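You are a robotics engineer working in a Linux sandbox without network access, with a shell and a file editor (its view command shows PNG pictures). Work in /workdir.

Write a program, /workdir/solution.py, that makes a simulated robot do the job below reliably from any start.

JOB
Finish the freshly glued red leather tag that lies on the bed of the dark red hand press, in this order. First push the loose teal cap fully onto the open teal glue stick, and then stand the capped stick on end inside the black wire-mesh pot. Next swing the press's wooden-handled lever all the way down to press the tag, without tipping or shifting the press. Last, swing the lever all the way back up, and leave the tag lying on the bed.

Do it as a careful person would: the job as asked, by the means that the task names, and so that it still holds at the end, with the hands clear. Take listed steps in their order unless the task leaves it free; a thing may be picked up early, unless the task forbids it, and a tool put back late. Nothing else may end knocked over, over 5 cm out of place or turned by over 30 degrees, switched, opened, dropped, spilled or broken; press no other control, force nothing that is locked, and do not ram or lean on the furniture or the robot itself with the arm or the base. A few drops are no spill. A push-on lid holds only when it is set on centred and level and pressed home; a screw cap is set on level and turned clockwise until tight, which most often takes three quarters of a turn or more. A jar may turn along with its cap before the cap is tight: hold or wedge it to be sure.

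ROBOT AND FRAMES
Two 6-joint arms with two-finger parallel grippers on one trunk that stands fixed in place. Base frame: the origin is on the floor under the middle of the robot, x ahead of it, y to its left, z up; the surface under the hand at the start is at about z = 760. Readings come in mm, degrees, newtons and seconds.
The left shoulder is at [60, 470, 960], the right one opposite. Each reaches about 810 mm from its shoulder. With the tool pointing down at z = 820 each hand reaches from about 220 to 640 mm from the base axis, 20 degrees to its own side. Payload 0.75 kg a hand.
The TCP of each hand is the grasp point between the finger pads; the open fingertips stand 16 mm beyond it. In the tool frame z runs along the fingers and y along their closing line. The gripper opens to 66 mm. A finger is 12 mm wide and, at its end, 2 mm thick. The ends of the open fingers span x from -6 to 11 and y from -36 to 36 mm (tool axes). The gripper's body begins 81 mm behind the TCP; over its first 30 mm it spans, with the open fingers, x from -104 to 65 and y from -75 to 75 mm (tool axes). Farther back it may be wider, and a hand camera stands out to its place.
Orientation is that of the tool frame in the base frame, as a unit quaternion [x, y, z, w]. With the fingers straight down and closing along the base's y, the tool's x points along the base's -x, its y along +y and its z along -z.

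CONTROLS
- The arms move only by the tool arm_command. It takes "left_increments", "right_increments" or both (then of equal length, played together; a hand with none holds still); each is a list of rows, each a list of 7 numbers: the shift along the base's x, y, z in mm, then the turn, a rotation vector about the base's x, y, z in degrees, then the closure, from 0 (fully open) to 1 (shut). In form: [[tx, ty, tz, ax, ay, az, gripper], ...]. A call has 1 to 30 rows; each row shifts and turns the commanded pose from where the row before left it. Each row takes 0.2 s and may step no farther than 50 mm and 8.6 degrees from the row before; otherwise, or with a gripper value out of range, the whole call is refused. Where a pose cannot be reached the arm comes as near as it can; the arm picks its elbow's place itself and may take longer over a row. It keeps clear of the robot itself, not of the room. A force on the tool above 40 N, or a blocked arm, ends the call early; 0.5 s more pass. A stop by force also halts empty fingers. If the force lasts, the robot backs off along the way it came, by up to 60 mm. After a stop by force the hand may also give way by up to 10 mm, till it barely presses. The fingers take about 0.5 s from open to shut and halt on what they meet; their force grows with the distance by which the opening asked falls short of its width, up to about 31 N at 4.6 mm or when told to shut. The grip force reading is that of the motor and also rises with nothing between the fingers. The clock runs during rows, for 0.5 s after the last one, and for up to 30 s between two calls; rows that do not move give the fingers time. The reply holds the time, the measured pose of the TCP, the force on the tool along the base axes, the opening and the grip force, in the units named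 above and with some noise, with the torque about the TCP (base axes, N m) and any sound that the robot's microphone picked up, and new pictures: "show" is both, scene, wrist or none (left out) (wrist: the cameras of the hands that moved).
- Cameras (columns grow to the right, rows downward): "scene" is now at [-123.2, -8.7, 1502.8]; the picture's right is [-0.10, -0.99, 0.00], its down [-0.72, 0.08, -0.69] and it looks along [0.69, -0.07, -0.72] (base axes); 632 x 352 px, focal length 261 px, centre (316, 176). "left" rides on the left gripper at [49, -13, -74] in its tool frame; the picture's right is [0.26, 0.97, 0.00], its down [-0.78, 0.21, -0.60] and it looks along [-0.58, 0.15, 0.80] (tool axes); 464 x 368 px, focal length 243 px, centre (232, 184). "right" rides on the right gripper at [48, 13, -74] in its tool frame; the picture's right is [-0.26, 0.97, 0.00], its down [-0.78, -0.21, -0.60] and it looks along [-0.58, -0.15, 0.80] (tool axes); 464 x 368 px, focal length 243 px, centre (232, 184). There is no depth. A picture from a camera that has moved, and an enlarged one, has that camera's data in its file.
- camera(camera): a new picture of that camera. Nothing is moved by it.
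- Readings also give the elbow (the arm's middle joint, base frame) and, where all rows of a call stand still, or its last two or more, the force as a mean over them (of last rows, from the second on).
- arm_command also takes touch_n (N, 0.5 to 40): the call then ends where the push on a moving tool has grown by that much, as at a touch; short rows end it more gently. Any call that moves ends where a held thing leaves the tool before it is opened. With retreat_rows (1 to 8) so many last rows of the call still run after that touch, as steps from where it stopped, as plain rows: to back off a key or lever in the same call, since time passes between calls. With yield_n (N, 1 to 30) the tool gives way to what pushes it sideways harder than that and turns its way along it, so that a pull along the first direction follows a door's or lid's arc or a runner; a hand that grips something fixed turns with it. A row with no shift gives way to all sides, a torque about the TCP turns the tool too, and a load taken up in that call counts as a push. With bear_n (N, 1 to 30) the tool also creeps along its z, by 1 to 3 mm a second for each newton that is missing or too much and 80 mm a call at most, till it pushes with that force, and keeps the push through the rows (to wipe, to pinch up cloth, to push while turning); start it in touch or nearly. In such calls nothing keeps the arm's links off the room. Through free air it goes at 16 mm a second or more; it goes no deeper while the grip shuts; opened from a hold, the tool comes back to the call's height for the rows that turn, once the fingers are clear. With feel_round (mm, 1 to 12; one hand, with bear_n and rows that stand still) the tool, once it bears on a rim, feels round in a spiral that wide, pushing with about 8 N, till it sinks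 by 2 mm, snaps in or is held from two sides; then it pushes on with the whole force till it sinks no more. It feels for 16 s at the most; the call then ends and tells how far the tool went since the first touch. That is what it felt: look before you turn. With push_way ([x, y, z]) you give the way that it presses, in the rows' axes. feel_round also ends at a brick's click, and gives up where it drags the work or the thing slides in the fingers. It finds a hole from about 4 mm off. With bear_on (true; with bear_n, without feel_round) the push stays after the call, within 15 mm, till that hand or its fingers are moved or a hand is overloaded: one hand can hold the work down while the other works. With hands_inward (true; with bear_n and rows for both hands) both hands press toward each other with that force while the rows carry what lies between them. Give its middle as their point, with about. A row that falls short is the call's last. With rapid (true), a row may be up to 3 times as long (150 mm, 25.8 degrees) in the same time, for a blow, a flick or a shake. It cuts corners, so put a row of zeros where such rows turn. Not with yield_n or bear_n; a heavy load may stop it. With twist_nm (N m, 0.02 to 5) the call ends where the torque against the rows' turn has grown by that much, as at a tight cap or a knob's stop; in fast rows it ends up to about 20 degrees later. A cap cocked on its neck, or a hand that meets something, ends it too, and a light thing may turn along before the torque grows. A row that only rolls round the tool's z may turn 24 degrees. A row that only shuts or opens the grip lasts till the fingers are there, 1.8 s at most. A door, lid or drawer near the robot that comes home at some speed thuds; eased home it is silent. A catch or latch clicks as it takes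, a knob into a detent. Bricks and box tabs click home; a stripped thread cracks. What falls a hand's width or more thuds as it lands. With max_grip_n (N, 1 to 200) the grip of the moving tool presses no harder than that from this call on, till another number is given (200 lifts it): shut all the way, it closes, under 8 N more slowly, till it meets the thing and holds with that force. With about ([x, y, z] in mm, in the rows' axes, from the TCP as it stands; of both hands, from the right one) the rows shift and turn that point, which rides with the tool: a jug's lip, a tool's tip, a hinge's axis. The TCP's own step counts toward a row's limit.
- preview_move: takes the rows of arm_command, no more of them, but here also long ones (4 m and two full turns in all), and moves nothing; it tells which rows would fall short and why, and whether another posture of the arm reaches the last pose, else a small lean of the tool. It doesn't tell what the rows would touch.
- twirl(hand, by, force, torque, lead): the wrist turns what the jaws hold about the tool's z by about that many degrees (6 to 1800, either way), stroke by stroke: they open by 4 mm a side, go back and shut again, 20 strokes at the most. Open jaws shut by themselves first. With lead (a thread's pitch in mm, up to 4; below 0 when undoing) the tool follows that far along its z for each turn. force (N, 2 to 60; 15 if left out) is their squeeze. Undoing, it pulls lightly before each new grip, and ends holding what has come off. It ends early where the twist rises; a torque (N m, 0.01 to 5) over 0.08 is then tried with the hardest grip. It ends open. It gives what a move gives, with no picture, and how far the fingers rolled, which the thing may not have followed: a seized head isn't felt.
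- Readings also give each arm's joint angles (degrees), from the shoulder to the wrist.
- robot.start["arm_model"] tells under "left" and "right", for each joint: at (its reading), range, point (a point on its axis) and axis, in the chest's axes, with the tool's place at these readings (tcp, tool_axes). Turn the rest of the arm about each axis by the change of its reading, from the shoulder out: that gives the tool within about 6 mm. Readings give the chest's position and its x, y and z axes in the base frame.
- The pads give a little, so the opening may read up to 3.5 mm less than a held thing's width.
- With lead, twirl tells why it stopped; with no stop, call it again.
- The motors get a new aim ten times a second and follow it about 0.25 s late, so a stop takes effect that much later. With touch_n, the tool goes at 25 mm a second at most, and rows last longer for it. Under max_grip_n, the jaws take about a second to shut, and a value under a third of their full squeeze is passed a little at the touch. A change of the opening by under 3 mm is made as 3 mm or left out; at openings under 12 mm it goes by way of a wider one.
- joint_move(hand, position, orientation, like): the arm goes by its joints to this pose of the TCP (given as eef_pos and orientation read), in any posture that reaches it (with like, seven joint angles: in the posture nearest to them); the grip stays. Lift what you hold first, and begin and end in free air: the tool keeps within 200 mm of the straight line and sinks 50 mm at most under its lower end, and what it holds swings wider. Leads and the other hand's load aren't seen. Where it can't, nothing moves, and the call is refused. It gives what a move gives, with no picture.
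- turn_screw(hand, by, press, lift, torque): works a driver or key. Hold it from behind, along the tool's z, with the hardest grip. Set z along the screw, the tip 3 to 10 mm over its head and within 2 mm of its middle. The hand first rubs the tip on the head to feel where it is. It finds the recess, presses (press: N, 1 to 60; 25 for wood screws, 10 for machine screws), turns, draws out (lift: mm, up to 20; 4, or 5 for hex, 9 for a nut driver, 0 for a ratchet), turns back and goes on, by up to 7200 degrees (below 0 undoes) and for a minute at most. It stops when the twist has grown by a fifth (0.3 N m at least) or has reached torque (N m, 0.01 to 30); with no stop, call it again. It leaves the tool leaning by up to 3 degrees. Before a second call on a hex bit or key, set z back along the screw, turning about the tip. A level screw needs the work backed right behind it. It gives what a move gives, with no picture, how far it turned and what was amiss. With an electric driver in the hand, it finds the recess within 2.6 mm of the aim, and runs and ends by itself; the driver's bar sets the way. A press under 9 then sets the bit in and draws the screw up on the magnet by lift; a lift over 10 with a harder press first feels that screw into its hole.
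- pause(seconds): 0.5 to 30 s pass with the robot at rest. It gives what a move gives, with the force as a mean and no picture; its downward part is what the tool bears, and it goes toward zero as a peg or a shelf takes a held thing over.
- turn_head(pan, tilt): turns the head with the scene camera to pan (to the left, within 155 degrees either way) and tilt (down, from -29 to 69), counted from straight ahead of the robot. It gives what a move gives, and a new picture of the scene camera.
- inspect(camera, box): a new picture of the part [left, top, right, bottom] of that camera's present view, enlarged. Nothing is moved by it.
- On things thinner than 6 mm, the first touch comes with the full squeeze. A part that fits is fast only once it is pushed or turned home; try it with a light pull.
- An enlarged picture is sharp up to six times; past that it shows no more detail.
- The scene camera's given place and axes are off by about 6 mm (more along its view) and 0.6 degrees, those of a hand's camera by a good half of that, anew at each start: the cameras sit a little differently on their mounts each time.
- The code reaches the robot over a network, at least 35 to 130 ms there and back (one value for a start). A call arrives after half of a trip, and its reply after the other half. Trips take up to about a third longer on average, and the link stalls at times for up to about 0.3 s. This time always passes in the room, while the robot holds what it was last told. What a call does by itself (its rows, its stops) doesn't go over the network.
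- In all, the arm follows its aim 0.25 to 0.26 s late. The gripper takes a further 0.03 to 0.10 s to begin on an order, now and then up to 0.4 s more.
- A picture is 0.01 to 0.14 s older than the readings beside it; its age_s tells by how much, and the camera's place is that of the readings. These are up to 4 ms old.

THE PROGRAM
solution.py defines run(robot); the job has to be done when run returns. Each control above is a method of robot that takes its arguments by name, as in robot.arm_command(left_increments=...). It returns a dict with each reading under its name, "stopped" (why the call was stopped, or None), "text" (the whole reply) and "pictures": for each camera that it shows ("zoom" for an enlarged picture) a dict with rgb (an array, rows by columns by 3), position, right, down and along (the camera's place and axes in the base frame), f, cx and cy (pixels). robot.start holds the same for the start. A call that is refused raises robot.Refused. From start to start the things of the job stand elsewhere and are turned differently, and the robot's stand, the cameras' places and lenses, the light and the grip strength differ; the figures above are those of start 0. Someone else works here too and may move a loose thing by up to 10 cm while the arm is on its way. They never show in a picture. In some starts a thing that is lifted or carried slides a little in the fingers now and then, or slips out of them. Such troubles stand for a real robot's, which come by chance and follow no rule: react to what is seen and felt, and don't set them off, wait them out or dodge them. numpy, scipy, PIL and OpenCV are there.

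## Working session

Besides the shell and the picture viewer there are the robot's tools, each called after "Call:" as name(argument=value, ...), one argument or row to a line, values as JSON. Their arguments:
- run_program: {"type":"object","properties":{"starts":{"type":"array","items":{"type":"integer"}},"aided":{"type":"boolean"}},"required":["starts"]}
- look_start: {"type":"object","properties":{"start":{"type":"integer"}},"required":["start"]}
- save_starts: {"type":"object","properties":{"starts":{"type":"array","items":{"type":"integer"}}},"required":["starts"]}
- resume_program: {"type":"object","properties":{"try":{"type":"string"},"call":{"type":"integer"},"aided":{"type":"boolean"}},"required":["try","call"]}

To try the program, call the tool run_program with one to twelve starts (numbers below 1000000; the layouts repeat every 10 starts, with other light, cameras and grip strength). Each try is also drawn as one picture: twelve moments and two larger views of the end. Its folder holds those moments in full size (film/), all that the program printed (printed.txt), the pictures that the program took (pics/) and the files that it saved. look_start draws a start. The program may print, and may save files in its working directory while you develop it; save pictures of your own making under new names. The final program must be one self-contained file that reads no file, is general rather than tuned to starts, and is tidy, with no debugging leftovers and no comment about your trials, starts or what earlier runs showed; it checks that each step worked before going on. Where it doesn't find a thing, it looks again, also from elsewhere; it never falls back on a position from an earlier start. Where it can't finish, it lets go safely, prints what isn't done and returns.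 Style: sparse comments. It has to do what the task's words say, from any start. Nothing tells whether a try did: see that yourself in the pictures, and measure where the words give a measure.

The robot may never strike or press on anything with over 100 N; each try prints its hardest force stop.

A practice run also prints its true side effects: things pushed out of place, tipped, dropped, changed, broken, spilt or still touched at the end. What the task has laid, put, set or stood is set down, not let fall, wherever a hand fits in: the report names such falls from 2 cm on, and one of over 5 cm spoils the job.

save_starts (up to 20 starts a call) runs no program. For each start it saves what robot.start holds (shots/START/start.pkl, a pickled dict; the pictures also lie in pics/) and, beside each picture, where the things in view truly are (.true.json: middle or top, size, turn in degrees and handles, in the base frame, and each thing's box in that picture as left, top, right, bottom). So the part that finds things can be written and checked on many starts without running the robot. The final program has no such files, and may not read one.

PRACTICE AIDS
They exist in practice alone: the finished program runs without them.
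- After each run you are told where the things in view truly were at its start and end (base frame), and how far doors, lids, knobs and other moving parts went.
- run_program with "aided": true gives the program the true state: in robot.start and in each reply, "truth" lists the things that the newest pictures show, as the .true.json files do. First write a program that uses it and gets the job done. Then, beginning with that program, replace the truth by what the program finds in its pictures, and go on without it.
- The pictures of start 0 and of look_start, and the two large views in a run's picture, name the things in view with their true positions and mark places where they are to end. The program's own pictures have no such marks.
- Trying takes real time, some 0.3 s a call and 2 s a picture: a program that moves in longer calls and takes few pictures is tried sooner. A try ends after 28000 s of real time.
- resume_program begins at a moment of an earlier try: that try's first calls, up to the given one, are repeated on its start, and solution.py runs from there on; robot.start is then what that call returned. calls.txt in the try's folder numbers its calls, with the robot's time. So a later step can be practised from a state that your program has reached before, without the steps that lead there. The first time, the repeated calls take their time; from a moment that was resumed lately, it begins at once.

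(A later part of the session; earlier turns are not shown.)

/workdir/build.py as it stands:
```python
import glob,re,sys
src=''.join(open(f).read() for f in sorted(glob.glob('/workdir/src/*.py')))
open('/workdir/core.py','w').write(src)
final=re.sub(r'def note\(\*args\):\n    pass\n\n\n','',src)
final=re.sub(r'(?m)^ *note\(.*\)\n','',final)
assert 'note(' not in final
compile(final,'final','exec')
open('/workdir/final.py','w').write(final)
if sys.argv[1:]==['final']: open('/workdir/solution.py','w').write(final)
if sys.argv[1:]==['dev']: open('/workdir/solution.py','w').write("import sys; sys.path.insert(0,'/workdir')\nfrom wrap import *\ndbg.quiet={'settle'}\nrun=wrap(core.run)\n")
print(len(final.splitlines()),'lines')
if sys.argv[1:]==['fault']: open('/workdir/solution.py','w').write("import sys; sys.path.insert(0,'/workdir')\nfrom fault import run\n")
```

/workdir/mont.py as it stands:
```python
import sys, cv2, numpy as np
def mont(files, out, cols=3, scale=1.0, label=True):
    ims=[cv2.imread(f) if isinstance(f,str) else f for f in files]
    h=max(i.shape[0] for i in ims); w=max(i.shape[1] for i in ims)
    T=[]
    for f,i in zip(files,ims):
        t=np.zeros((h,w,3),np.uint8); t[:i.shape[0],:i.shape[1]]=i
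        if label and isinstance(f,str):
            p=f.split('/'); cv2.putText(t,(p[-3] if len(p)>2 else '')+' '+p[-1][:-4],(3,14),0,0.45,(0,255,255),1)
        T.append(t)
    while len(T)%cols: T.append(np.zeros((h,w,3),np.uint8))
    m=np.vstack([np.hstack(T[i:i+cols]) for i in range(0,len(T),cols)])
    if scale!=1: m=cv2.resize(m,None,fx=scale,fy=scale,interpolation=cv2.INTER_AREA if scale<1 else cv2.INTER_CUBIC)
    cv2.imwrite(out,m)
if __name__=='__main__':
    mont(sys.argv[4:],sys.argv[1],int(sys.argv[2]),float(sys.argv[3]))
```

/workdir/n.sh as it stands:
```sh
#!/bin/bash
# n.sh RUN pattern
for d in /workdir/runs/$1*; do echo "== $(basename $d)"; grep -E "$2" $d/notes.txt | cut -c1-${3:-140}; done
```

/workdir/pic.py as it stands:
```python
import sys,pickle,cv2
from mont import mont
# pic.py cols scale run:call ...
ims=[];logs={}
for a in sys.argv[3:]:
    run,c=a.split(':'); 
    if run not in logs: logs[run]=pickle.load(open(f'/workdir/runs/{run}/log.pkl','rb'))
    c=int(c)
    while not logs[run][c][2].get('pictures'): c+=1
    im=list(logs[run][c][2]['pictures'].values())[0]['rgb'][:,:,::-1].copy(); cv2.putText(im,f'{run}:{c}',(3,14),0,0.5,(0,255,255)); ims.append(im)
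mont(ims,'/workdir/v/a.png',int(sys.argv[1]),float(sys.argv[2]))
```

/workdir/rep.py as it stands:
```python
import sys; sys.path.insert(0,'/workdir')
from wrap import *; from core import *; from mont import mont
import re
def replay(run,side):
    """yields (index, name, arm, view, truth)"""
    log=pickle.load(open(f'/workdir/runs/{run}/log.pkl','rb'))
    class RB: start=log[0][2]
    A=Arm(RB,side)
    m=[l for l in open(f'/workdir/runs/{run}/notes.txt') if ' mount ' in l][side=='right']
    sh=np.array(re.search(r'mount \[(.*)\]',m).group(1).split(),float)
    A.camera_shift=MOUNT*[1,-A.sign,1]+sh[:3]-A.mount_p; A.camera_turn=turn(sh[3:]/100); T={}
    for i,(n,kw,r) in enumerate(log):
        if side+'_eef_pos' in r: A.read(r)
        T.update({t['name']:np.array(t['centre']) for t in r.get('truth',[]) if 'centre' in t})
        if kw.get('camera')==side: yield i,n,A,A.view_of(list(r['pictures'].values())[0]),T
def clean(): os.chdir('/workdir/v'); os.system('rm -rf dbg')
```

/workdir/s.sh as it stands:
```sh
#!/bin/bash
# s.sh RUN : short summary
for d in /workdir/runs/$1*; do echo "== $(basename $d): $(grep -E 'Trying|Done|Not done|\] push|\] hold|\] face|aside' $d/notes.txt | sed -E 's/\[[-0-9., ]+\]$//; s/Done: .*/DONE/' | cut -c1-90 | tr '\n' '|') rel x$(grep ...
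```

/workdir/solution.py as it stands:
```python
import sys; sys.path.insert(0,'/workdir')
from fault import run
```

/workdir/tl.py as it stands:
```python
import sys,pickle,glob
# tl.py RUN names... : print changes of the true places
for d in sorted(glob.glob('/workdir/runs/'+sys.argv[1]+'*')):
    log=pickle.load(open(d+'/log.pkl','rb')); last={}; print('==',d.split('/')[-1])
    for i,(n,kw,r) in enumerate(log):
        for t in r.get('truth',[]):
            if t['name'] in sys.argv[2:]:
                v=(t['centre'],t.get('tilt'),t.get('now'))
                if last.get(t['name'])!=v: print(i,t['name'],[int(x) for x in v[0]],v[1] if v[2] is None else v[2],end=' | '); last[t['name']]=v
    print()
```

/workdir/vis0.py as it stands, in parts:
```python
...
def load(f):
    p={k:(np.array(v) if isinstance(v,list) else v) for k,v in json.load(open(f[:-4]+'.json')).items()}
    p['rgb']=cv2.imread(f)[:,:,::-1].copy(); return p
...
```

```bash
cd /workdir && python3 tl.py 034_start20 "glue cap" "glue stick" "tool pot" | cut -c1-1500
```

```text
== 034_start200
0 glue stick [470, -64, 797] 0 | 0 tool pot [571, -29, 809] 0 | 0 glue cap [430, -150, 770] 0 | 22 glue cap [431, -150, 771] 0 | 23 glue cap [430, -150, 805] 1 | 25 glue cap [431, -149, 806] 1 | 26 glue stick [471, -63, 797] 0 | 26 glue cap [385, -91, 770] 90 | 68 glue cap [386, -92, 770] 90 | 69 glue cap [385, -95, 798] 91 | 71 glue cap [376, -102, 868] 113 | 72 glue cap [368, -103, 851] 122 | 73 glue cap [288, 201, 820] 163 | 74 glue cap [287, 209, 800] 164 | 75 glue cap [289, 209, 799] 164 | 76 glue cap [289, 209, 795] 164 | 77 glue cap [289, 210, 794] 164 | 78 glue cap [289, 210, 793] 165 | 79 glue cap [289, 211, 793] 165 | 80 glue cap [289, 210, 788] 165 | 81 glue cap [289, 209, 783] 164 | 82 glue cap [289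, 210, 780] 164 | 83 glue cap [289, 208, 775] 164 | 84 glue cap [289, 209, 773] 164 | 85 glue cap [289, 209, 773] 165 | 86 glue cap [289, 210, 773] 165 | 88 glue cap [290, 212, 770] 180 | 
== 034_start203
0 glue stick [465, -86, 797] 0 | 0 tool pot [589, -89, 809] 0 | 0 glue cap [430, -150, 770] 0 | 22 glue cap [430, -151, 771] 0 | 23 glue cap [430, -150, 805] 0 | 26 glue cap [441, -80, 770] 90 | 62 glue stick [469, -83, 797] 0 | 63 glue stick [472, -81, 797] 0 | 66 glue cap [439, -80, 771] 86 | 67 glue cap [438, -81, 799] 86 | 69 glue cap [423, -83, 872] 105 | 70 glue cap [422, -90, 849] 114 | 71 glue cap [296, 201, 818] 156 | 72 glue cap [295, 201, 793] 155 | 73 glue cap [297, 201, 789] 156 | 74 glue cap [294, 199, 787] 156 | 75 glue cap [295, 200, 788] 156 | 76 glue cap [295, 201, 790] 157 | 78 glue cap [292, 168, 770] 180 | 108 glue cap [293, 167, 770] 180 | 109 glue cap [293, 166, 798] 179 | 110 glue cap [293, 165, 794] 179 | 111 glue cap [289, 161, 859] 176 | 112 glue cap [378, -47, 796] 177 | 113 glue cap [383, -42, 795] 180 | 114 glue cap [383, -42, 794] 180 | 115 glue cap [382, -44, 792] 180 | 116 glue cap [382, -43, 790] 180 | 117 glue cap [382, -43, 788] 180 | 118 glue cap [382, -43, 785] 180 | 119 glue cap [382, -42, 783] 180 | 120 glue cap [383, -42, 782] 179 | 121 glue cap [383, -42, 779] 179 | 122 glue cap [383, -42, 775] 179 | 123 glue cap [383, -42, 773] 179 | 124 glue cap [384, -42, 771] 179 | 125 glue cap [384, -41, 771] 179 | 126 glue cap [385, -40, 771] 179 | 128 glue cap [385, -41, 770] 180 | 154 glue cap [385, -40, 772] 180 | 155 glue cap [384, -40, 808] 180 | 156 glue cap [383, -40, 808] 180 | 157 glue cap [384, -39, 808] 180 | 158 glue cap [454, -69, 8
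== 034_start205
0 glue stick [356, 16, 797] 0 | 0 tool pot [534, 11, 809] 0 | 0 glue cap [480, -100, 770] 0 | 24 glue cap [480, -100, 771] 0 | 25 glue cap [480, -101, 802] 1 | 27 glue cap [480, -101, 803] 1 | 28 glue cap [323, 33, 883] 2 | 32 glue cap [357, 16, 866] 1 | 33 glue cap [357, 16, 868] 1 | 36 glue cap [355, 16, 858] 1 | 37 glue cap [357, 17, 852] 0 | 38 glue cap [356, 15, 849] 1 | 40 glue stick [356, 16, 797] 1 | 40 glue cap [355, 15, 840] 1 | 41 glue cap [355, 14, 840] 1 | 42 glue stick [357, 18, 797] 1 | 42 glue cap [357, 19, 829] 1 | 44 glue stick [357, 18, 797] 0 | 44 glue cap [357, 18, 829] 0 | 68 glue stick [357, 17, 828] 1 | 68 glue cap [357, 17, 861] 1 | 70 glue stick [375, 3, 797] 0 | 70 glue cap [375, 3, 829] 0 | 97 glue stick [371, 5, 826] 1 | 97 glue cap [371, 5, 858] 1 | 99 glue stick [397, -13, 910] 1 | 99 glue cap [397, -14, 943] 1 | 100 glue stick [397, -13, 911] 1 | 102 glue stick [517, 17, 918] 1 | 102 glue cap [517, 17, 950] 1 | 103 glue stick [516, 18, 915] 1 | 103 glue cap [517, 17, 948] 1 | 104 glue stick [516, 19, 908] 0 | 104 glue cap [516, 19, 941] 0 | 105 glue stick [516, 19, 909] 0 | 106 glue cap [517, 19, 942] 0 | 107 glue stick [534, 7, 912] 0 | 107 glue cap [534, 7, 944] 0 | 108 glue stick [538, 6, 908] 0 | 108 glue cap [538, 7, 940] 0 | 109 glue stick [538, 7, 907] 0 | 109 glue cap [538, 7, 939] 0 | 112 glue stick [537, 8, 865] 3 | 112 glue cap [539, 7, 897] 3 | 113 glue stick [539, 6, 859] 1 | 113 glue cap [540, 6, 891] 1 | 114 glue stick [539, 6, 8
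== 034_start208
0 glue stick [353, -113, 797] 0 | 0 tool pot [454, -46, 809] 0 | 0 glue cap [430, -150, 770] 0 | 22 glue cap [429, -150, 771] 0 | 23 glue cap [429, -150, 806] 0 | 26 glue cap [326, -103, 870] 3 | 30 glue cap [354, -111, 871] 1 | 31 glue cap [352, -113, 870] 1 | 34 glue cap [351, -113, 854] 2 | 35 glue cap [353, -111, 850] 1 | 36 glue cap [353, -113, 850] 1 | 38 glue cap [353, -112, 841] 2 | 40 glue stick [355, -113, 797] 4 | 40 glue cap [356, -111, 829] 4 | 42 glue stick [353, -115, 797] 0 | 42 glue cap [353, -115, 829] 0 | 67 glue stick [353, -115, 798] 1 | 67 glue cap [352, -114, 830] 1 | 68 glue stick [358, -82, 770] 90 | 68 glue cap [358, -50, 770] 90 | 90 tool pot [454, -47, 809] 0 | 91 tool pot [453, -49, 809] 0 | 95 tool pot [453, -49, 810] 1 | 96 tool pot [453, -49, 809] 0 | 100 tool pot [453, -50, 809] 0 | 124 tool pot [453, -51, 809] 0 | 129 tool pot [453, -52, 809] 0 | 133 tool pot [453, -51, 809] 0 | 135 tool pot [453, -52, 809] 0 | 139 tool pot [453, -52, 809] 1 | 140 tool pot [453, -52, 809] 0 | 145 tool pot [453, -53, 809] 0 | 166 tool pot [454, -53, 809] 0 | 167 tool pot [453, -53, 809] 0 | 173 tool pot [453, -54, 809] 0 | 180 glue stick [357, -83, 770] 90 | 180 tool pot [453, -55, 809] 0 | 180 glue cap [359, -51, 771] 90 | 181 glue stick [351, -90, 780] 92 | 181 tool pot [453, -54, 809] 0 | 181 glue cap [352, -58, 779] 92 | 183 glue stick [347, -89, 770] 90 | 183 glue cap [352, -57, 770] 90 | 204 tool pot [453, -55, 809] 0 | 205 tool pot [452, -56, 809] 0 | 2
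```

```bash
cd /workdir && grep -E '\] (face|track|blob|grasp)' runs/034_start200/notes.txt | sed -n 8,26p | cut -c1-150; grep -E 'face|Trying|aside' runs/034_start203/notes.txt | head -14 | cut -c1-100; python3 pic.py 4 0.68 034_start200:25 034_start200:33 034_start200:38 034_start200:42 034_start200:100 034_start200:103 034_start200:105 034_start203:42 034_start203:92 034_start203:140 034_start203:146 034_start203:157
```

```text
[21] track cap [ 431.88 -154.18  758.25] [ 0.17 -0.07] [0.92 1.   0.94 0.94]
[21] grasp 0 [0.96 0.96 1.17]
[24] track cap [ 432.64 -153.84  793.06] [0.55 0.4 ] [0.69 1.   1.   1.  ]
[25] face 1 55.05 61.47 0.1
[40] blob [45.55 15.64 57.72] 0.92
[40] blob [ 4.41 -3.93  0.98] 0.17
[41] track cap [ 385.44 -103.73  771.75] [56.69  7.92] [0.88 1.   1.   0.44]
[42] face 0 53.04 72.05 0.25
[45] blob [-10.04  -5.94  -7.76] 0.35
[46] track cap [ 395.35 -106.17  767.15] [-56.68  -6.9 ] [1.   0.67 0.67 0.72]
[48] track cap [ 399.87 -101.65  767.44] [-56.68  -7.1 ] [1.   0.5  0.67 0.61]
[48] grasp 50 [ 5.61 -2.49 53.26]
[52] track cap [401.82 -98.73 767.45] [-56.62  -7.21] [1.   1.   0.67 0.94]
[52] grasp 20 [ 4.15 -3.76 19.14]
[57] track cap [403.24 -97.12 768.44] [-56.58  -7.33] [0.38 1.   0.72 1.  ]
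[57] grasp 0 [ 4.21 -1.09 -2.16]
[62] track cap [403.01 -97.12 768.87] [-56.57  -7.32] [0.33 1.   0.72 0.94]
[62] grasp 0 [ 2.24 -0.42 -1.01]
[67] track cap [402.9  -96.95 768.71] [-56.52  -7.41] [0.38 0.94 0.78 0.61]
[25] face 1 61.59 76.32 0.18
Trying again: the right arm was stopped.
[51] face 0 49.01 64.85 0.23
[70] aside [290. 200. 760.] 50.0 21.09
Trying again: the right arm fell short.
Trying again: the right arm fell short.
[111] aside [380. -40. 760.] 30.44 19.7
[157] face 1 20.02 64.96 0.64
Trying again: the cap does not go on.
[256] aside [ 410. -160.  760.] 6.18 4.68
[299] face 1 22.38 65.04 0.61
Trying again: the right arm fell short.
[410] aside [ 380. -160.  760.] 7.87 5.55
[453] face 1 22.25 67.56 0.62
```

View /workdir/v/a.png

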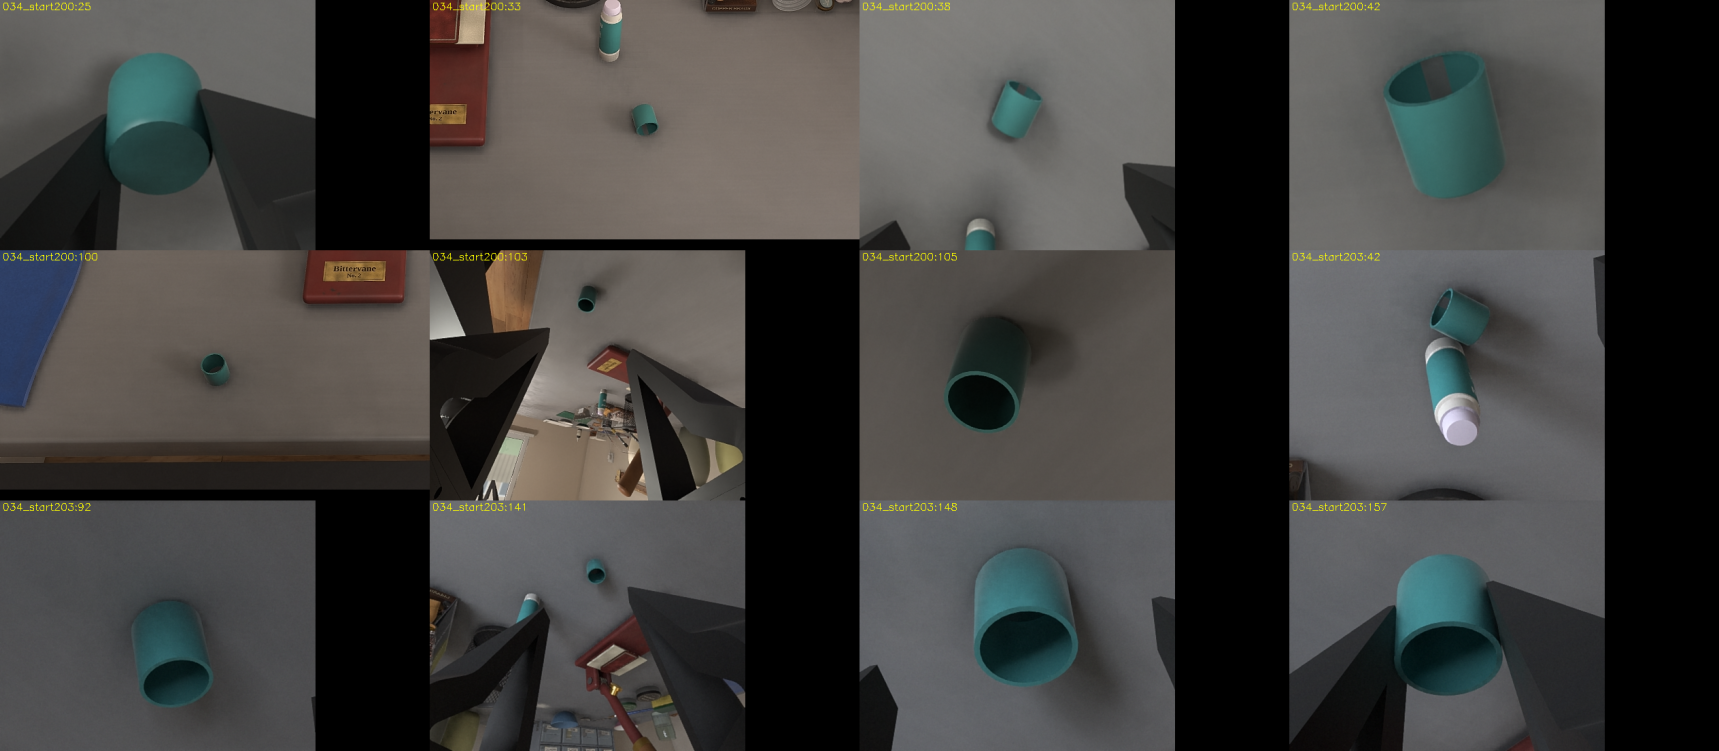

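```bash
cd /workdir && cat v/t6.py; python3 - <<'E'
import pickle,numpy as np
for run,rng in (('034_start200',range(84,93)),('034_start203',range(75,82)),('034_start203',range(100,110))):
    log=pickle.load(open(f'/workdir/runs/{run}/log.pkl','rb')); print(run)
    for i in rng:
        n,kw,r=log[i]
        if 'right_eef_pos' in r:
            rows=np.array(kw.get('right_increments',[[0]*7]))
            print(i,n,len(rows),np.round(rows[:,:6].sum(0),1),r['right_eef_pos'],r['right_joint angles'],r['right_finger_gap'],r['stopped'], [l for l in r['text'].split('\n') if 'reach' in l or 'short' in l or 'itself' in l])
E
grep -E '^\[10[3-7]\]' runs/034_start200/notes.txt | cut -c1-150
```

```text
import sys; sys.path.insert(0,'/workdir')
from rep import *
np.set_printoptions(precision=1,suppress=True,linewidth=200)
log=pickle.load(open(f'/workdir/runs/{sys.argv[1]}/log.pkl','rb')); s=sys.argv[2]
class RB: start=log[0][2]
A=Arm(RB,s)
for i,(n,kw,r) in enumerate(log[1:int(sys.argv[4])],1):
    if n=='arm_command' and s+'_increments' in kw:
        A.read(r); st=0
        for row in kw[s+'_increments']:
            A.aim_p=A.aim_p+row[:3]; A.aim_r=turn(np.radians(row[3:6]))@A.aim_r; st=max(st,A.stretch(A.aim_p,A.aim_r))
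        if r['stopped']: A.rebase()
        extra={k:v for k,v in r.items() if not k.startswith(('left','right','chest','pictures','truth','text','head','clock')) and v}
        if i>=int(sys.argv[3]): print(i,len(kw[s+'_increments']),'p',A.p,'lag',A.aim_p-A.p,np.degrees(turn_of(A.aim_r@A.r.T)),'maxstretch %.0f'%st,r[s+'_joint angles'],extra if extra else '')
034_start200
84 arm_command 1 [-0.  0. -3.  0.  0.  0.] [288.7, 196.3, 779.5] [71.3, 61.5, 0.0, 54.5, -2.3, 18.4, 2.3] 18.7 None []
85 arm_command 1 [-0.  0. -3.  0.  0.  0.] [288.8, 197.2, 779.2] [71.3, 61.6, 0.0, 54.4, -2.3, 18.0, 2.2] 18.7 None []
86 arm_command 1 [-0.  0. -3.  0.  0.  0.] [288.9, 197.9, 779.1] [71.3, 61.8, 0.0, 54.4, -2.3, 17.6, 2.2] 18.7 None []
87 arm_command 1 [ 0.2  2.  15.4  1.1 -0.6  0.2] [289.0, 198.1, 778.8] [71.3, 61.8, 0.0, 54.6, -2.3, 17.1, 2.2] 18.7 None []
88 arm_command 2 [0. 0. 0. 0. 0. 0.] [288.7, 198.4, 779.1] [71.2, 61.8, 0.0, 54.7, -1.7, 16.9, 1.9] 44.7 None []
89 arm_command 2 [0. 0. 0. 0. 0. 0.] [288.7, 198.3, 779.0] [71.2, 61.8, 0.0, 54.7, -1.7, 16.9, 1.9] 44.7 None []
90 arm_command 1 [-0.1  0.9 15.8  1.1 -0.  -0. ] [288.3, 194.5, 774.1] [71.2, 61.6, 0.0, 55.6, -2.2, 16.9, 2.3] 44.7 None []
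91 arm_command 4 [ 0.7  2.1 18.8  1.2 -0.4 -0. ] [289.6, 197.8, 794.3] [71.2, 59.8, 0.0, 55.9, -2.3, 17.2, 2.5] 44.7 None []
92 arm_command 3 [-0.3 -1.  14.2  0.6 -0.2 -0. ] [287.5, 197.7, 808.8] [71.2, 57.8, 0.0, 57.3, -0.6, 17.1, 0.7] 44.7 None []
034_start203
75 arm_command 1 [  1.3  -1.3 -21.7  -0.9   0.4  -0.2] [289.0, 197.0, 801.4] [71.4, 58.4, 0.0, 57.8, -5.1, 15.4, 4.9] 19.0 None []
76 arm_command 1 [ 0.   0.1 -3.   0.   0.   0. ] [289.5, 198.6, 803.6] [71.4, 58.4, 0.0, 57.5, -5.1, 15.3, 5.0] 19.0 None []
77 arm_command 1 [ 0.6  2.4 18.5  1.3 -0.4  0.1] [289.6, 198.2, 803.1] [71.4, 58.5, 0.0, 57.5, -5.2, 15.5, 5.2] 19.0 None []
78 arm_command 2 [0. 0. 0. 0. 0. 0.] [290.1, 198.9, 803.6] [71.4, 58.4, 0.0, 57.6, -5.8, 14.8, 5.7] 45.0 None []
79 arm_command 2 [0. 0. 0. 0. 0. 0.] [290.0, 198.8, 803.6] [71.5, 58.4, 0.0, 57.7, -5.8, 14.8, 5.7] 45.0 None []
80 arm_command 1 [ 0.2  0.  15.6  1.3 -0.4 -0.1] [290.4, 198.7, 810.5] [71.5, 57.5, 0.0, 58.3, -6.4, 14.7, 6.3] 45.0 None []
81 arm_command 1 [-0.5  1.3 10.2 -0.5  0.3  0.2] [287.9, 197.7, 815.1] [71.5, 56.9, 0.0, 58.0, -3.7, 16.5, 3.6] 45.0 None []
034_start203
100 arm_command 4 [  2.4   5.4 -39.5  -1.3   0.5  -0.1] [288.1, 163.4, 784.1] [70.5, 60.0, 0.0, 49.9, -1.8, 39.5, 1.8] 50.0 None []
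101 arm_command 1 [ 2.7  1.2  2.3  0.4 -0.1 -0.2] [290.1, 165.9, 786.9] [70.4, 60.2, 0.0, 49.2, -1.7, 39.5, 1.5] 50.0 None []
102 arm_command 1 [-3.  -1.2 -3.  -1.4 -0.1  0.1] [290.7, 163.5, 784.5] [70.4, 60.6, 0.0, 48.5, -2.3, 40.8, 1.7] 50.0 None []
103 arm_command 1 [-1.6  2.9  3.   0.6 -0.1  0.4] [288.9, 165.8, 786.2] [70.7, 60.7, 0.0, 47.9, -2.4, 41.1, 2.0] 50.0 None []
105 arm_command 1 [ 1.1 -3.2 -3.6 -0.5  0.1 -0.3] [288.6, 166.0, 785.2] [70.7, 60.7, 0.0, 48.2, -2.5, 40.6, 2.1] 50.0 None []
106 arm_command 1 [ 2.5 -0.7  1.7  0.1 -0.  -0.2] [289.4, 165.1, 784.1] [70.6, 60.8, 0.0, 48.3, -2.5, 40.6, 2.0] 50.0 None []
108 arm_command 2 [0. 0. 0. 0. 0. 0.] [290.6, 164.8, 784.0] [70.5, 60.8, 0.0, 48.3, -2.5, 40.6, 1.9] 19.2 None []
109 arm_command 6 [ 1.7  4.6 59.   2.  -0.6  0.3] [291.1, 163.8, 812.1] [70.4, 58.5, 0.0, 47.0, -2.0, 45.0, 1.3] 19.2 None []
[103] blob [ -1.15 -21.56 -16.65] 0.42
[104] track cap [295.99 210.33 757.92] [-1.36  1.44] [0.33 0.61 0.   0.89]
[105] track cap [295.32 214.76 761.9 ] [-2.22 -0.54] [0.33 0.89 0.   0.72]
[106] route 0 None 160.88
```

```bash
cd /workdir && python3 build.py dev && ./n.sh 032 'advance' 50 | awk '{if($1=="==") printf "\n%s ",$2; else printf "%s/%s/%s ", $3,$4,$5}'; ./n.sh 028 'advance' 50 | awk '{if($1=="==") printf "\n%s ",$2; else printf "%s/%s/%s ", $3,$4,$5}'; echo; ./n.sh 034_start200 'advance' 50 | awk '{if($1=="==") printf "\n%s ",$2; else printf "%s/%s/%s ", $3,$4,$5}'
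```

```text
1386 lines

032_start53 3.0/3.2/4.0 6.0/5.3/5.6 9.0/8.2/5.1 12.0/11.5/5.2 15.0/13.3/6.3 18.0/13.4/6.5 21.0/13.4/9.6 
032_start54 3.0/3.1/4.0 6.0/4.6/4.5 9.0/4.4/4.7 12.0/6.2/5.9 15.0/10.1/5.9 18.0/12.1/6.1 21.0/12.3/7.5 24.0/12.6/8.9 
032_start55 3.0/1.6/3.6 6.0/1.4/4.0 9.0/4.8/3.7 12.0/7.5/4.5 15.0/8.2/5.5 18.0/8.3/7.3 
032_start56 3.0/0.9/2.5 6.0/1.6/4.4 9.0/1.4/4.3 
032_start57 3.0/4.6/1.9 6.0/8.3/2.8 9.0/10.5/4.3 12.0/11.2/5.8 15.0/11.3/6.7 18.0/11.5/8.2 
032_start61 3.0/4.3/5.8 6.0/7.7/5.1 9.0/9.9/5.0 12.0/13.4/4.8 15.0/14.6/7.1 18.0/14.7/8.3 21.0/14.8/8.9 
028_start30 3.0/2.91/2.7 6.0/4.91/4.9 9.0/6.78/5.4 12.0/9.39/6.3 15.0/10.08/7.3 18.0/10.46/7.4 
028_start38 3.0/-0.1/2.2 6.0/0.41/5.2 9.0/1.8/4.9 
028_start39 3.0/1.1/3.4 6.0/2.49/4.3 9.0/2.39/4.4 
028_start52 3.0/4.4/3.6 6.0/5.41/6.2 9.0/5.5/7.9 12.0/5.3/9.9 

034_start200 3.0/4.3/6.8 6.0/4.9/4.2 9.0/6.5/5.8 12.0/6.5/5.3 15.0/11.0/5.5 18.0/16.4/5.4 21.0/19.0/5.5 24.0/24.5/6.4 27.0/26.3/8.6 30.0/26.6/7.2 33.0/26.7/10.3 
```

Call:
run_program(
  starts=[1,103,104,105,106,107],
)

```text
start 1: the program ran to its end; ended at 183 s after 156 calls; force stops 0; side effects: none; picture: runs/035_start1/film.png
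truly, at the start (base frame, mm): glue stick middle [336.0, -11.0, 797.0], turned -54.0 degrees; tool pot middle [524.0, -69.0, 809.0], turned -160.0 degrees; press lever middle [491.0, 100.0, 902.0], turned to -48.0 degrees (shut -48.0, open 1.0); red leather blank middle [498.0, 100.0, 791.0], turned -90.0 degrees; embossing press middle [467.0, 100.0, 792.0], turned -90.0 degrees; glue cap middle [430.0, -150.0, 770.0], turned -90.0 degrees
truly, at the end (base frame, mm): glue stick middle [535.0, -61.0, 801.0], turned -72.0 degrees; tool pot middle [524.0, -69.0, 809.0], turned -160.0 degrees; press lever middle [491.0, 100.0, 902.0], turned to -48.0 degrees (shut -48.0, open 1.0); microfibre cloth middle [387.0, 483.0, 763.0], its own corners [[265.0, 609.0, 763.0], [260.0, 370.0, 764.0], [502.0, 363.0, 763.0], [506.0, 601.0, 763.0]], 100% lying open; eyelet pot lid middle [549.0, -411.0, 788.0], turned -90.0 degrees; purple gem jar middle [542.0, -247.0, 782.0], turned -90.0 degrees; gold star snap box middle [557.0, -355.0, 773.0], turned -91.0 degrees; ribbon slide middle [557.0, -302.0, 763.0], turned -90.0 degrees; topaz gem jar middle [562.0, -247.0, 782.0], turned -90.0 degrees
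truly, parts that move: press lever turns from -48 (shut) to 1 (open) degrees: -48 at the start, -48 to 0.3 on the way, -48 at the end; organiser lid turns from 0 (shut) to 144 (open) degrees: 144.1 at the start, 144.1 to 144.1 on the way, 144.1 at the end; red setter grip slides from 0 (shut) to 40 (open) mm: -0 at the start, -0 to -0 on the way, -0 at the end

start 103: the program ran to its end; ended at 180 s after 157 calls; force stops 0; side effects: none; picture: runs/035_start103/film.png
truly, at the start (base frame, mm): glue stick middle [465.0, -86.0, 797.0], turned 156.0 degrees; tool pot middle [589.0, -89.0, 809.0], turned -29.0 degrees; press lever middle [491.0, 100.0, 902.0], turned to -48.0 degrees (shut -48.0, open 1.0); glue cap middle [430.0, -150.0, 770.0], turned -90.0 degrees; red leather blank middle [498.0, 100.0, 791.0], turned -90.0 degrees; embossing press middle [467.0, 100.0, 792.0], turned -90.0 degrees; torn envelope middle [547.0, -190.0, 782.0], turned -90.0 degrees; purple gem jar middle [542.0, -247.0, 782.0], turned -90.0 degrees; topaz gem jar middle [562.0, -247.0, 782.0], turned -90.0 degrees; amber gem jar middle [582.0, -247.0, 782.0], turned -90.0 degrees; ribbon slide middle [557.0, -302.0, 763.0], turned -90.0 degrees; mauve gem jar middle [602.0, -247.0, 782.0], turned -90.0 degrees; gold star snap box middle [557.0, -355.0, 773.0], turned -91.0 degrees; bead organiser middle [601.0, -300.0, 787.0], turned -90.0 degrees; rose gem jar middle [622.0, -247.0, 782.0], turned -90.0 degrees; seed bead bag middle [634.0, -188.0, 788.0], turned -90.0 degrees
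truly, at the end (base frame, mm): glue stick middle [604.0, -78.0, 801.0], turned 150.0 degrees; tool pot middle [589.0, -89.0, 809.0], turned -29.0 degrees; press lever middle [491.0, 100.0, 902.0], turned to -48.0 degrees (shut -48.0, open 1.0); microfibre cloth middle [387.0, 483.0, 763.0], its own corners [[265.0, 609.0, 763.0], [260.0, 370.0, 764.0], [502.0, 363.0, 763.0], [506.0, 601.0, 763.0]], 100% lying open; eyelet pot lid middle [549.0, -411.0, 788.0], turned -90.0 degrees; purple gem jar middle [542.0, -247.0, 782.0], turned -90.0 degrees; gold star snap box middle [557.0, -355.0, 773.0], turned -91.0 degrees; red leather blank middle [498.0, 100.0, 791.0], turned -90.0 degrees
truly, parts that move: press lever turns from -48 (shut) to 1 (open) degrees: -48 at the start, -48 to 0.3 on the way, -48 at the end; teal setter grip slides from 0 (shut) to 40 (open) mm: -0 at the start, -0 to -0 on the way, -0 at the end; red setter grip slides from 0 (shut) to 40 (open) mm: -0 at the start, -0 to -0 on the way, -0 at the end; organiser lid turns from 0 (shut) to 144 (open) degrees: 144.1 at the start, 144.1 to 144.1 on the way, 144.1 at the end

start 104: the program ran to its end; ended at 217 s after 152 calls; force stops 0; side effects: none; picture: runs/035_start104/film.png
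truly, at the start (base frame, mm): glue stick middle [372.0, -107.0, 797.0], turned -122.0 degrees; tool pot middle [509.0, -94.0, 809.0], turned 0.0 degrees; press lever middle [491.0, 50.0, 902.0], turned to -48.0 degrees (shut -48.0, open 1.0); glue cap middle [430.0, -200.0, 770.0], turned -90.0 degrees; torn envelope middle [547.0, -240.0, 782.0], turned -90.0 degrees; purple gem jar middle [542.0, -297.0, 782.0], turned -90.0 degrees; red leather blank middle [498.0, 50.0, 791.0], turned -90.0 degrees; embossing press middle [467.0, 50.0, 792.0], turned -90.0 degrees; brad box middle [549.0, -238.0, 767.0], turned -90.0 degrees; topaz gem jar middle [562.0, -297.0, 782.0], turned -90.0 degrees; amber gem jar middle [582.0, -297.0, 782.0], turned -90.0 degrees; ribbon slide middle [557.0, -352.0, 763.0], turned -90.0 degrees; mauve gem jar middle [602.0, -297.0, 782.0], turned -90.0 degrees; gold star snap box middle [557.0, -405.0, 773.0], turned -91.0 degrees; bead organiser middle [601.0, -350.0, 787.0], turned -90.0 degrees; rose gem jar middle [622.0, -297.0, 782.0], turned -90.0 degrees
truly, at the end (base frame, mm): glue stick middle [518.0, -86.0, 801.0], turned -129.0 degrees; tool pot middle [509.0, -94.0, 809.0], turned 0.0 degrees; press lever middle [491.0, 50.0, 902.0], turned to -48.0 degrees (shut -48.0, open 1.0); microfibre cloth middle [387.0, 433.0, 763.0], its own corners [[265.0, 559.0, 763.0], [260.0, 320.0, 764.0], [502.0, 313.0, 763.0], [506.0, 552.0, 763.0]], 100% lying open; purple gem jar middle [542.0, -297.0, 782.0], turned -90.0 degrees; glue cap middle [518.0, -86.0, 833.0], turned -86.0 degrees; torn envelope middle [547.0, -240.0, 782.0], turned -90.0 degrees; topaz gem jar middle [562.0, -297.0, 782.0], turned -90.0 degrees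; gold star snap box middle [557.0, -405.0, 773.0], turned -91.0 degrees; ribbon slide middle [557.0, -352.0, 763.0], turned -90.0 degrees; brad box middle [549.0, -238.0, 767.0], turned -90.0 degrees
truly, parts that move: press lever turns from -48 (shut) to 1 (open) degrees: -48 at the start, -48 to 0.3 on the way, -48 at the end; organiser lid turns from 0 (shut) to 144 (open) degrees: 144.1 at the start, 144.1 to 144.1 on the way, 144.1 at the end; red setter grip slides from 0 (shut) to 40 (open) mm: -0 at the start, -0 to -0 on the way, -0 at the end

start 105: the program ran to its end; ended at 184 s after 145 calls; force stops 0; side effects: none; picture: runs/035_start105/film.png
truly, at the start (base frame, mm): glue stick middle [356.0, 16.0, 797.0], turned -97.0 degrees; tool pot middle [534.0, 11.0, 809.0], turned 151.0 degrees; press lever middle [541.0, 150.0, 902.0], turned to -48.0 degrees (shut -48.0, open 1.0); glue cap middle [480.0, -100.0, 770.0], turned -90.0 degrees; red leather blank middle [548.0, 150.0, 791.0], turned -90.0 degrees; embossing press middle [517.0, 150.0, 792.0], turned -90.0 degrees; torn envelope middle [597.0, -140.0, 782.0], turned -90.0 degrees
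truly, at the end (base frame, mm): glue stick middle [549.0, -4.0, 801.0], turned -85.0 degrees; tool pot middle [533.0, 11.0, 809.0], turned 149.0 degrees; press lever middle [541.0, 150.0, 902.0], turned to -48.0 degrees (shut -48.0, open 1.0); microfibre cloth middle [437.0, 533.0, 763.0], its own corners [[315.0, 659.0, 763.0], [310.0, 420.0, 764.0], [552.0, 413.0, 763.0], [556.0, 652.0, 763.0]], 100% lying open
truly, parts that move: press lever turns from -48 (shut) to 1 (open) degrees: -48 at the start, -48 to 0.2 on the way, -48 at the end; teal setter grip slides from 0 (shut) to 40 (open) mm: -0 at the start, -0 to -0 on the way, -0 at the end; red setter grip slides from 0 (shut) to 40 (open) mm: -0 at the start, -0 to -0 on the way, -0 at the end

start 106: the program ran to its end; ended at 171 s after 145 calls; force stops 0; side effects: none; picture: runs/035_start106/film.png
truly, at the start (base frame, mm): glue stick middle [354.0, 52.0, 797.0], turned 40.0 degrees; tool pot middle [507.0, 0.0, 809.0], turned 11.0 degrees; press lever middle [491.0, 150.0, 902.0], turned to -48.0 degrees (shut -48.0, open 1.0); glue cap middle [430.0, -100.0, 770.0], turned -90.0 degrees; red leather blank middle [498.0, 150.0, 791.0], turned -90.0 degrees; embossing press middle [467.0, 150.0, 792.0], turned -90.0 degrees; torn envelope middle [547.0, -140.0, 782.0], turned -90.0 degrees; purple gem jar middle [542.0, -197.0, 782.0], turned -90.0 degrees; topaz gem jar middle [562.0, -197.0, 782.0], turned -90.0 degrees
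truly, at the end (base frame, mm): glue stick middle [518.0, 16.0, 801.0], turned 23.0 degrees; tool pot middle [507.0, 0.0, 809.0], turned 11.0 degrees; press lever middle [491.0, 150.0, 902.0], turned to -48.0 degrees (shut -48.0, open 1.0); microfibre cloth middle [387.0, 533.0, 763.0], its own corners [[265.0, 659.0, 763.0], [260.0, 420.0, 764.0], [502.0, 413.0, 763.0], [506.0, 651.0, 763.0]], 100% lying open; eyelet pot lid middle [549.0, -361.0, 788.0], turned -90.0 degrees; red leather blank middle [498.0, 150.0, 791.0], turned -90.0 degrees; embossing press middle [467.0, 150.0, 792.0], turned -90.0 degrees; gold star snap box middle [557.0, -305.0, 773.0], turned -91.0 degrees; purple gem jar middle [542.0, -197.0, 782.0], turned -90.0 degrees
truly, parts that move: press lever turns from -48 (shut) to 1 (open) degrees: -48 at the start, -48 to 0.3 on the way, -48 at the end; organiser lid turns from 0 (shut) to 144 (open) degrees: 144.1 at the start, 144.1 to 144.1 on the way, 144.1 at the end

start 107: the program ran to its end; ended at 187 s after 152 calls; force stops 0; side effects: none; picture: runs/035_start107/film.png
truly, at the start (base frame, mm): glue stick middle [309.0, -57.0, 797.0], turned -66.0 degrees; tool pot middle [649.0, 154.0, 809.0], turned -123.0 degrees; press lever middle [491.0, 200.0, 902.0], turned to -48.0 degrees (shut -48.0, open 1.0); glue cap middle [430.0, -50.0, 770.0], turned -90.0 degrees; red leather blank middle [498.0, 200.0, 791.0], turned -90.0 degrees; embossing press middle [467.0, 200.0, 792.0], turned -90.0 degrees; torn envelope middle [547.0, -90.0, 782.0], turned -90.0 degrees; purple gem jar middle [542.0, -147.0, 782.0], turned -90.0 degrees; gilding wax lid middle [600.0, 430.0, 778.0], turned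 -90.0 degrees; gilding wax tin middle [600.0, 430.0, 770.0], turned -90.0 degrees; topaz gem jar middle [562.0, -147.0, 782.0], turned -90.0 degrees; microfibre cloth middle [387.0, 583.0, 763.0], its own corners [[265.0, 709.0, 763.0], [260.0, 470.0, 764.0], [502.0, 463.0, 763.0], [506.0, 702.0, 763.0]], 100% lying open; amber gem jar middle [582.0, -147.0, 782.0], turned -90.0 degrees; ribbon slide middle [557.0, -202.0, 763.0], turned -90.0 degrees
truly, at the end (base frame, mm): glue stick middle [667.0, 144.0, 801.0], turned -28.0 degrees; tool pot middle [649.0, 154.0, 809.0], turned -123.0 degrees; press lever middle [491.0, 200.0, 902.0], turned to -48.0 degrees (shut -48.0, open 1.0); red leather blank middle [498.0, 200.0, 791.0], turned -90.0 degrees; embossing press middle [467.0, 200.0, 792.0], turned -90.0 degrees; eyelet pot lid middle [549.0, -311.0, 788.0], turned -90.0 degrees; microfibre cloth middle [387.0, 583.0, 763.0], its own corners [[265.0, 709.0, 763.0], [260.0, 470.0, 764.0], [502.0, 463.0, 763.0], [506.0, 702.0, 763.0]], 100% lying open; gold star snap box middle [557.0, -255.0, 773.0], turned -91.0 degrees
truly, parts that move: press lever turns from -48 (shut) to 1 (open) degrees: -48 at the start, -48 to 0.3 on the way, -48 at the end; teal setter grip slides from 0 (shut) to 40 (open) mm: -0 at the start, -0 to -0 on the way, -0 at the end; red setter grip slides from 0 (shut) to 40 (open) mm: -0 at the start, -0 to -0 on the way, -0 at the end
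```

```bash
cd /workdir && ./s.sh 035; cat > v/t7.py <<'E'
import pickle,glob,sys,re,numpy as np
for d in sorted(sum((glob.glob(f'/workdir/runs/{a}*') for a in sys.argv[1:]),[])):
    log=pickle.load(open(d+'/log.pkl','rb')); out=[]
    adv=[(int(l[1:l.index(']')]),l.split()[2:5]) for l in open(d+'/notes.txt') if '] advance' in l]
    if not adv: continue
    def z(i):
        t=[x for x in log[i][2].get('truth',[]) if x['name']=='glue stick']; return t[0]['centre'][2]-801 if t else None
    print(d[-12:],z(adv[0][0]-1),'|',' '.join(f'{a[1]}/{a[2]}:{z(i)}' for i,a in adv),'| stop',z(adv[-1][0]+1))
E
python3 v/t7.py 028 032
```

```text
== 035_start1: [8] hold right 12 |[25] face 1 56.56 69.5 0.17|[51] push 12 ['snap']|[61] hold right 24 |DONE| rel x6
== 035_start103: [8] hold right 12 |[26] face 1 55.93 71.74 0.21|[55] push 12 ['snap']|[65] hold right 35 |DONE| rel x8
== 035_start104: [8] hold right 12 |[30] face 1 61.86 83.31 0.24|[47] push 12 []|[52] push 14 ['snap']|[62] hold right 18 |DONE| rel x5
== 035_start105: [8] hold right 12 |[25] face 1 57.38 67.12 0.14|[51] push 12 ['snap']|[61] hold left 35 |DONE| rel x6
== 035_start106: [8] hold right 12 |[26] face 1 68.18 87.02 0.2|[48] push 12 ['snap']|[58] hold right 35 |DONE| rel x5
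== 035_start107: [8] hold right 12 |[32] face 1 41.59 52.26 0.19|[52] push 12 ['snap']|[62] hold left 35 |DONE| rel x4
/028_start30 12.0 | 2.91/2.7:9.0 4.91/4.9:7.0 6.78/5.4:5.0 9.39/6.3:2.0 10.08/7.3:1.0 10.46/7.4:1.0 | stop 1.0
/028_start38 8.0 | -0.1/2.2:8.0 0.41/5.2:8.0 1.8/4.9:7.0 | stop 9.0
/028_start39 11.0 | 1.1/3.4:10.0 2.49/4.3:8.0 2.39/4.4:9.0 | stop 6.0
/028_start52 10.0 | 4.4/3.6:5.0 5.41/6.2:5.0 5.5/7.9:5.0 5.3/9.9:4.0 | stop 5.0
/032_start53 13.0 | 3.2/4.0:10.0 5.3/5.6:8.0 8.2/5.1:5.0 11.5/5.2:2.0 13.3/6.3:0.0 13.4/6.5:0.0 13.4/9.6:0.0 | stop 0.0
/032_start54 12.0 | 3.1/4.0:9.0 4.6/4.5:8.0 4.4/4.7:8.0 6.2/5.9:6.0 10.1/5.9:2.0 12.1/6.1:0.0 12.3/7.5:0.0 12.6/8.9:0.0 | stop 0.0
/032_start55 8.0 | 1.6/3.6:6.0 1.4/4.0:6.0 4.8/3.7:3.0 7.5/4.5:1.0 8.2/5.5:0.0 8.3/7.3:0.0 | stop 0.0
/032_start56 12.0 | 0.9/2.5:11.0 1.6/4.4:11.0 1.4/4.3:11.0 | stop 11.0
/032_start57 11.0 | 4.6/1.9:6.0 8.3/2.8:3.0 10.5/4.3:1.0 11.2/5.8:0.0 11.3/6.7:0.0 11.5/8.2:0.0 | stop 0.0
/032_start61 14.0 | 4.3/5.8:10.0 7.7/5.1:7.0 9.9/5.0:4.0 13.4/4.8:1.0 14.6/7.1:0.0 14.7/8.3:0.0 14.8/8.9:0.0 | stop 0.0
```

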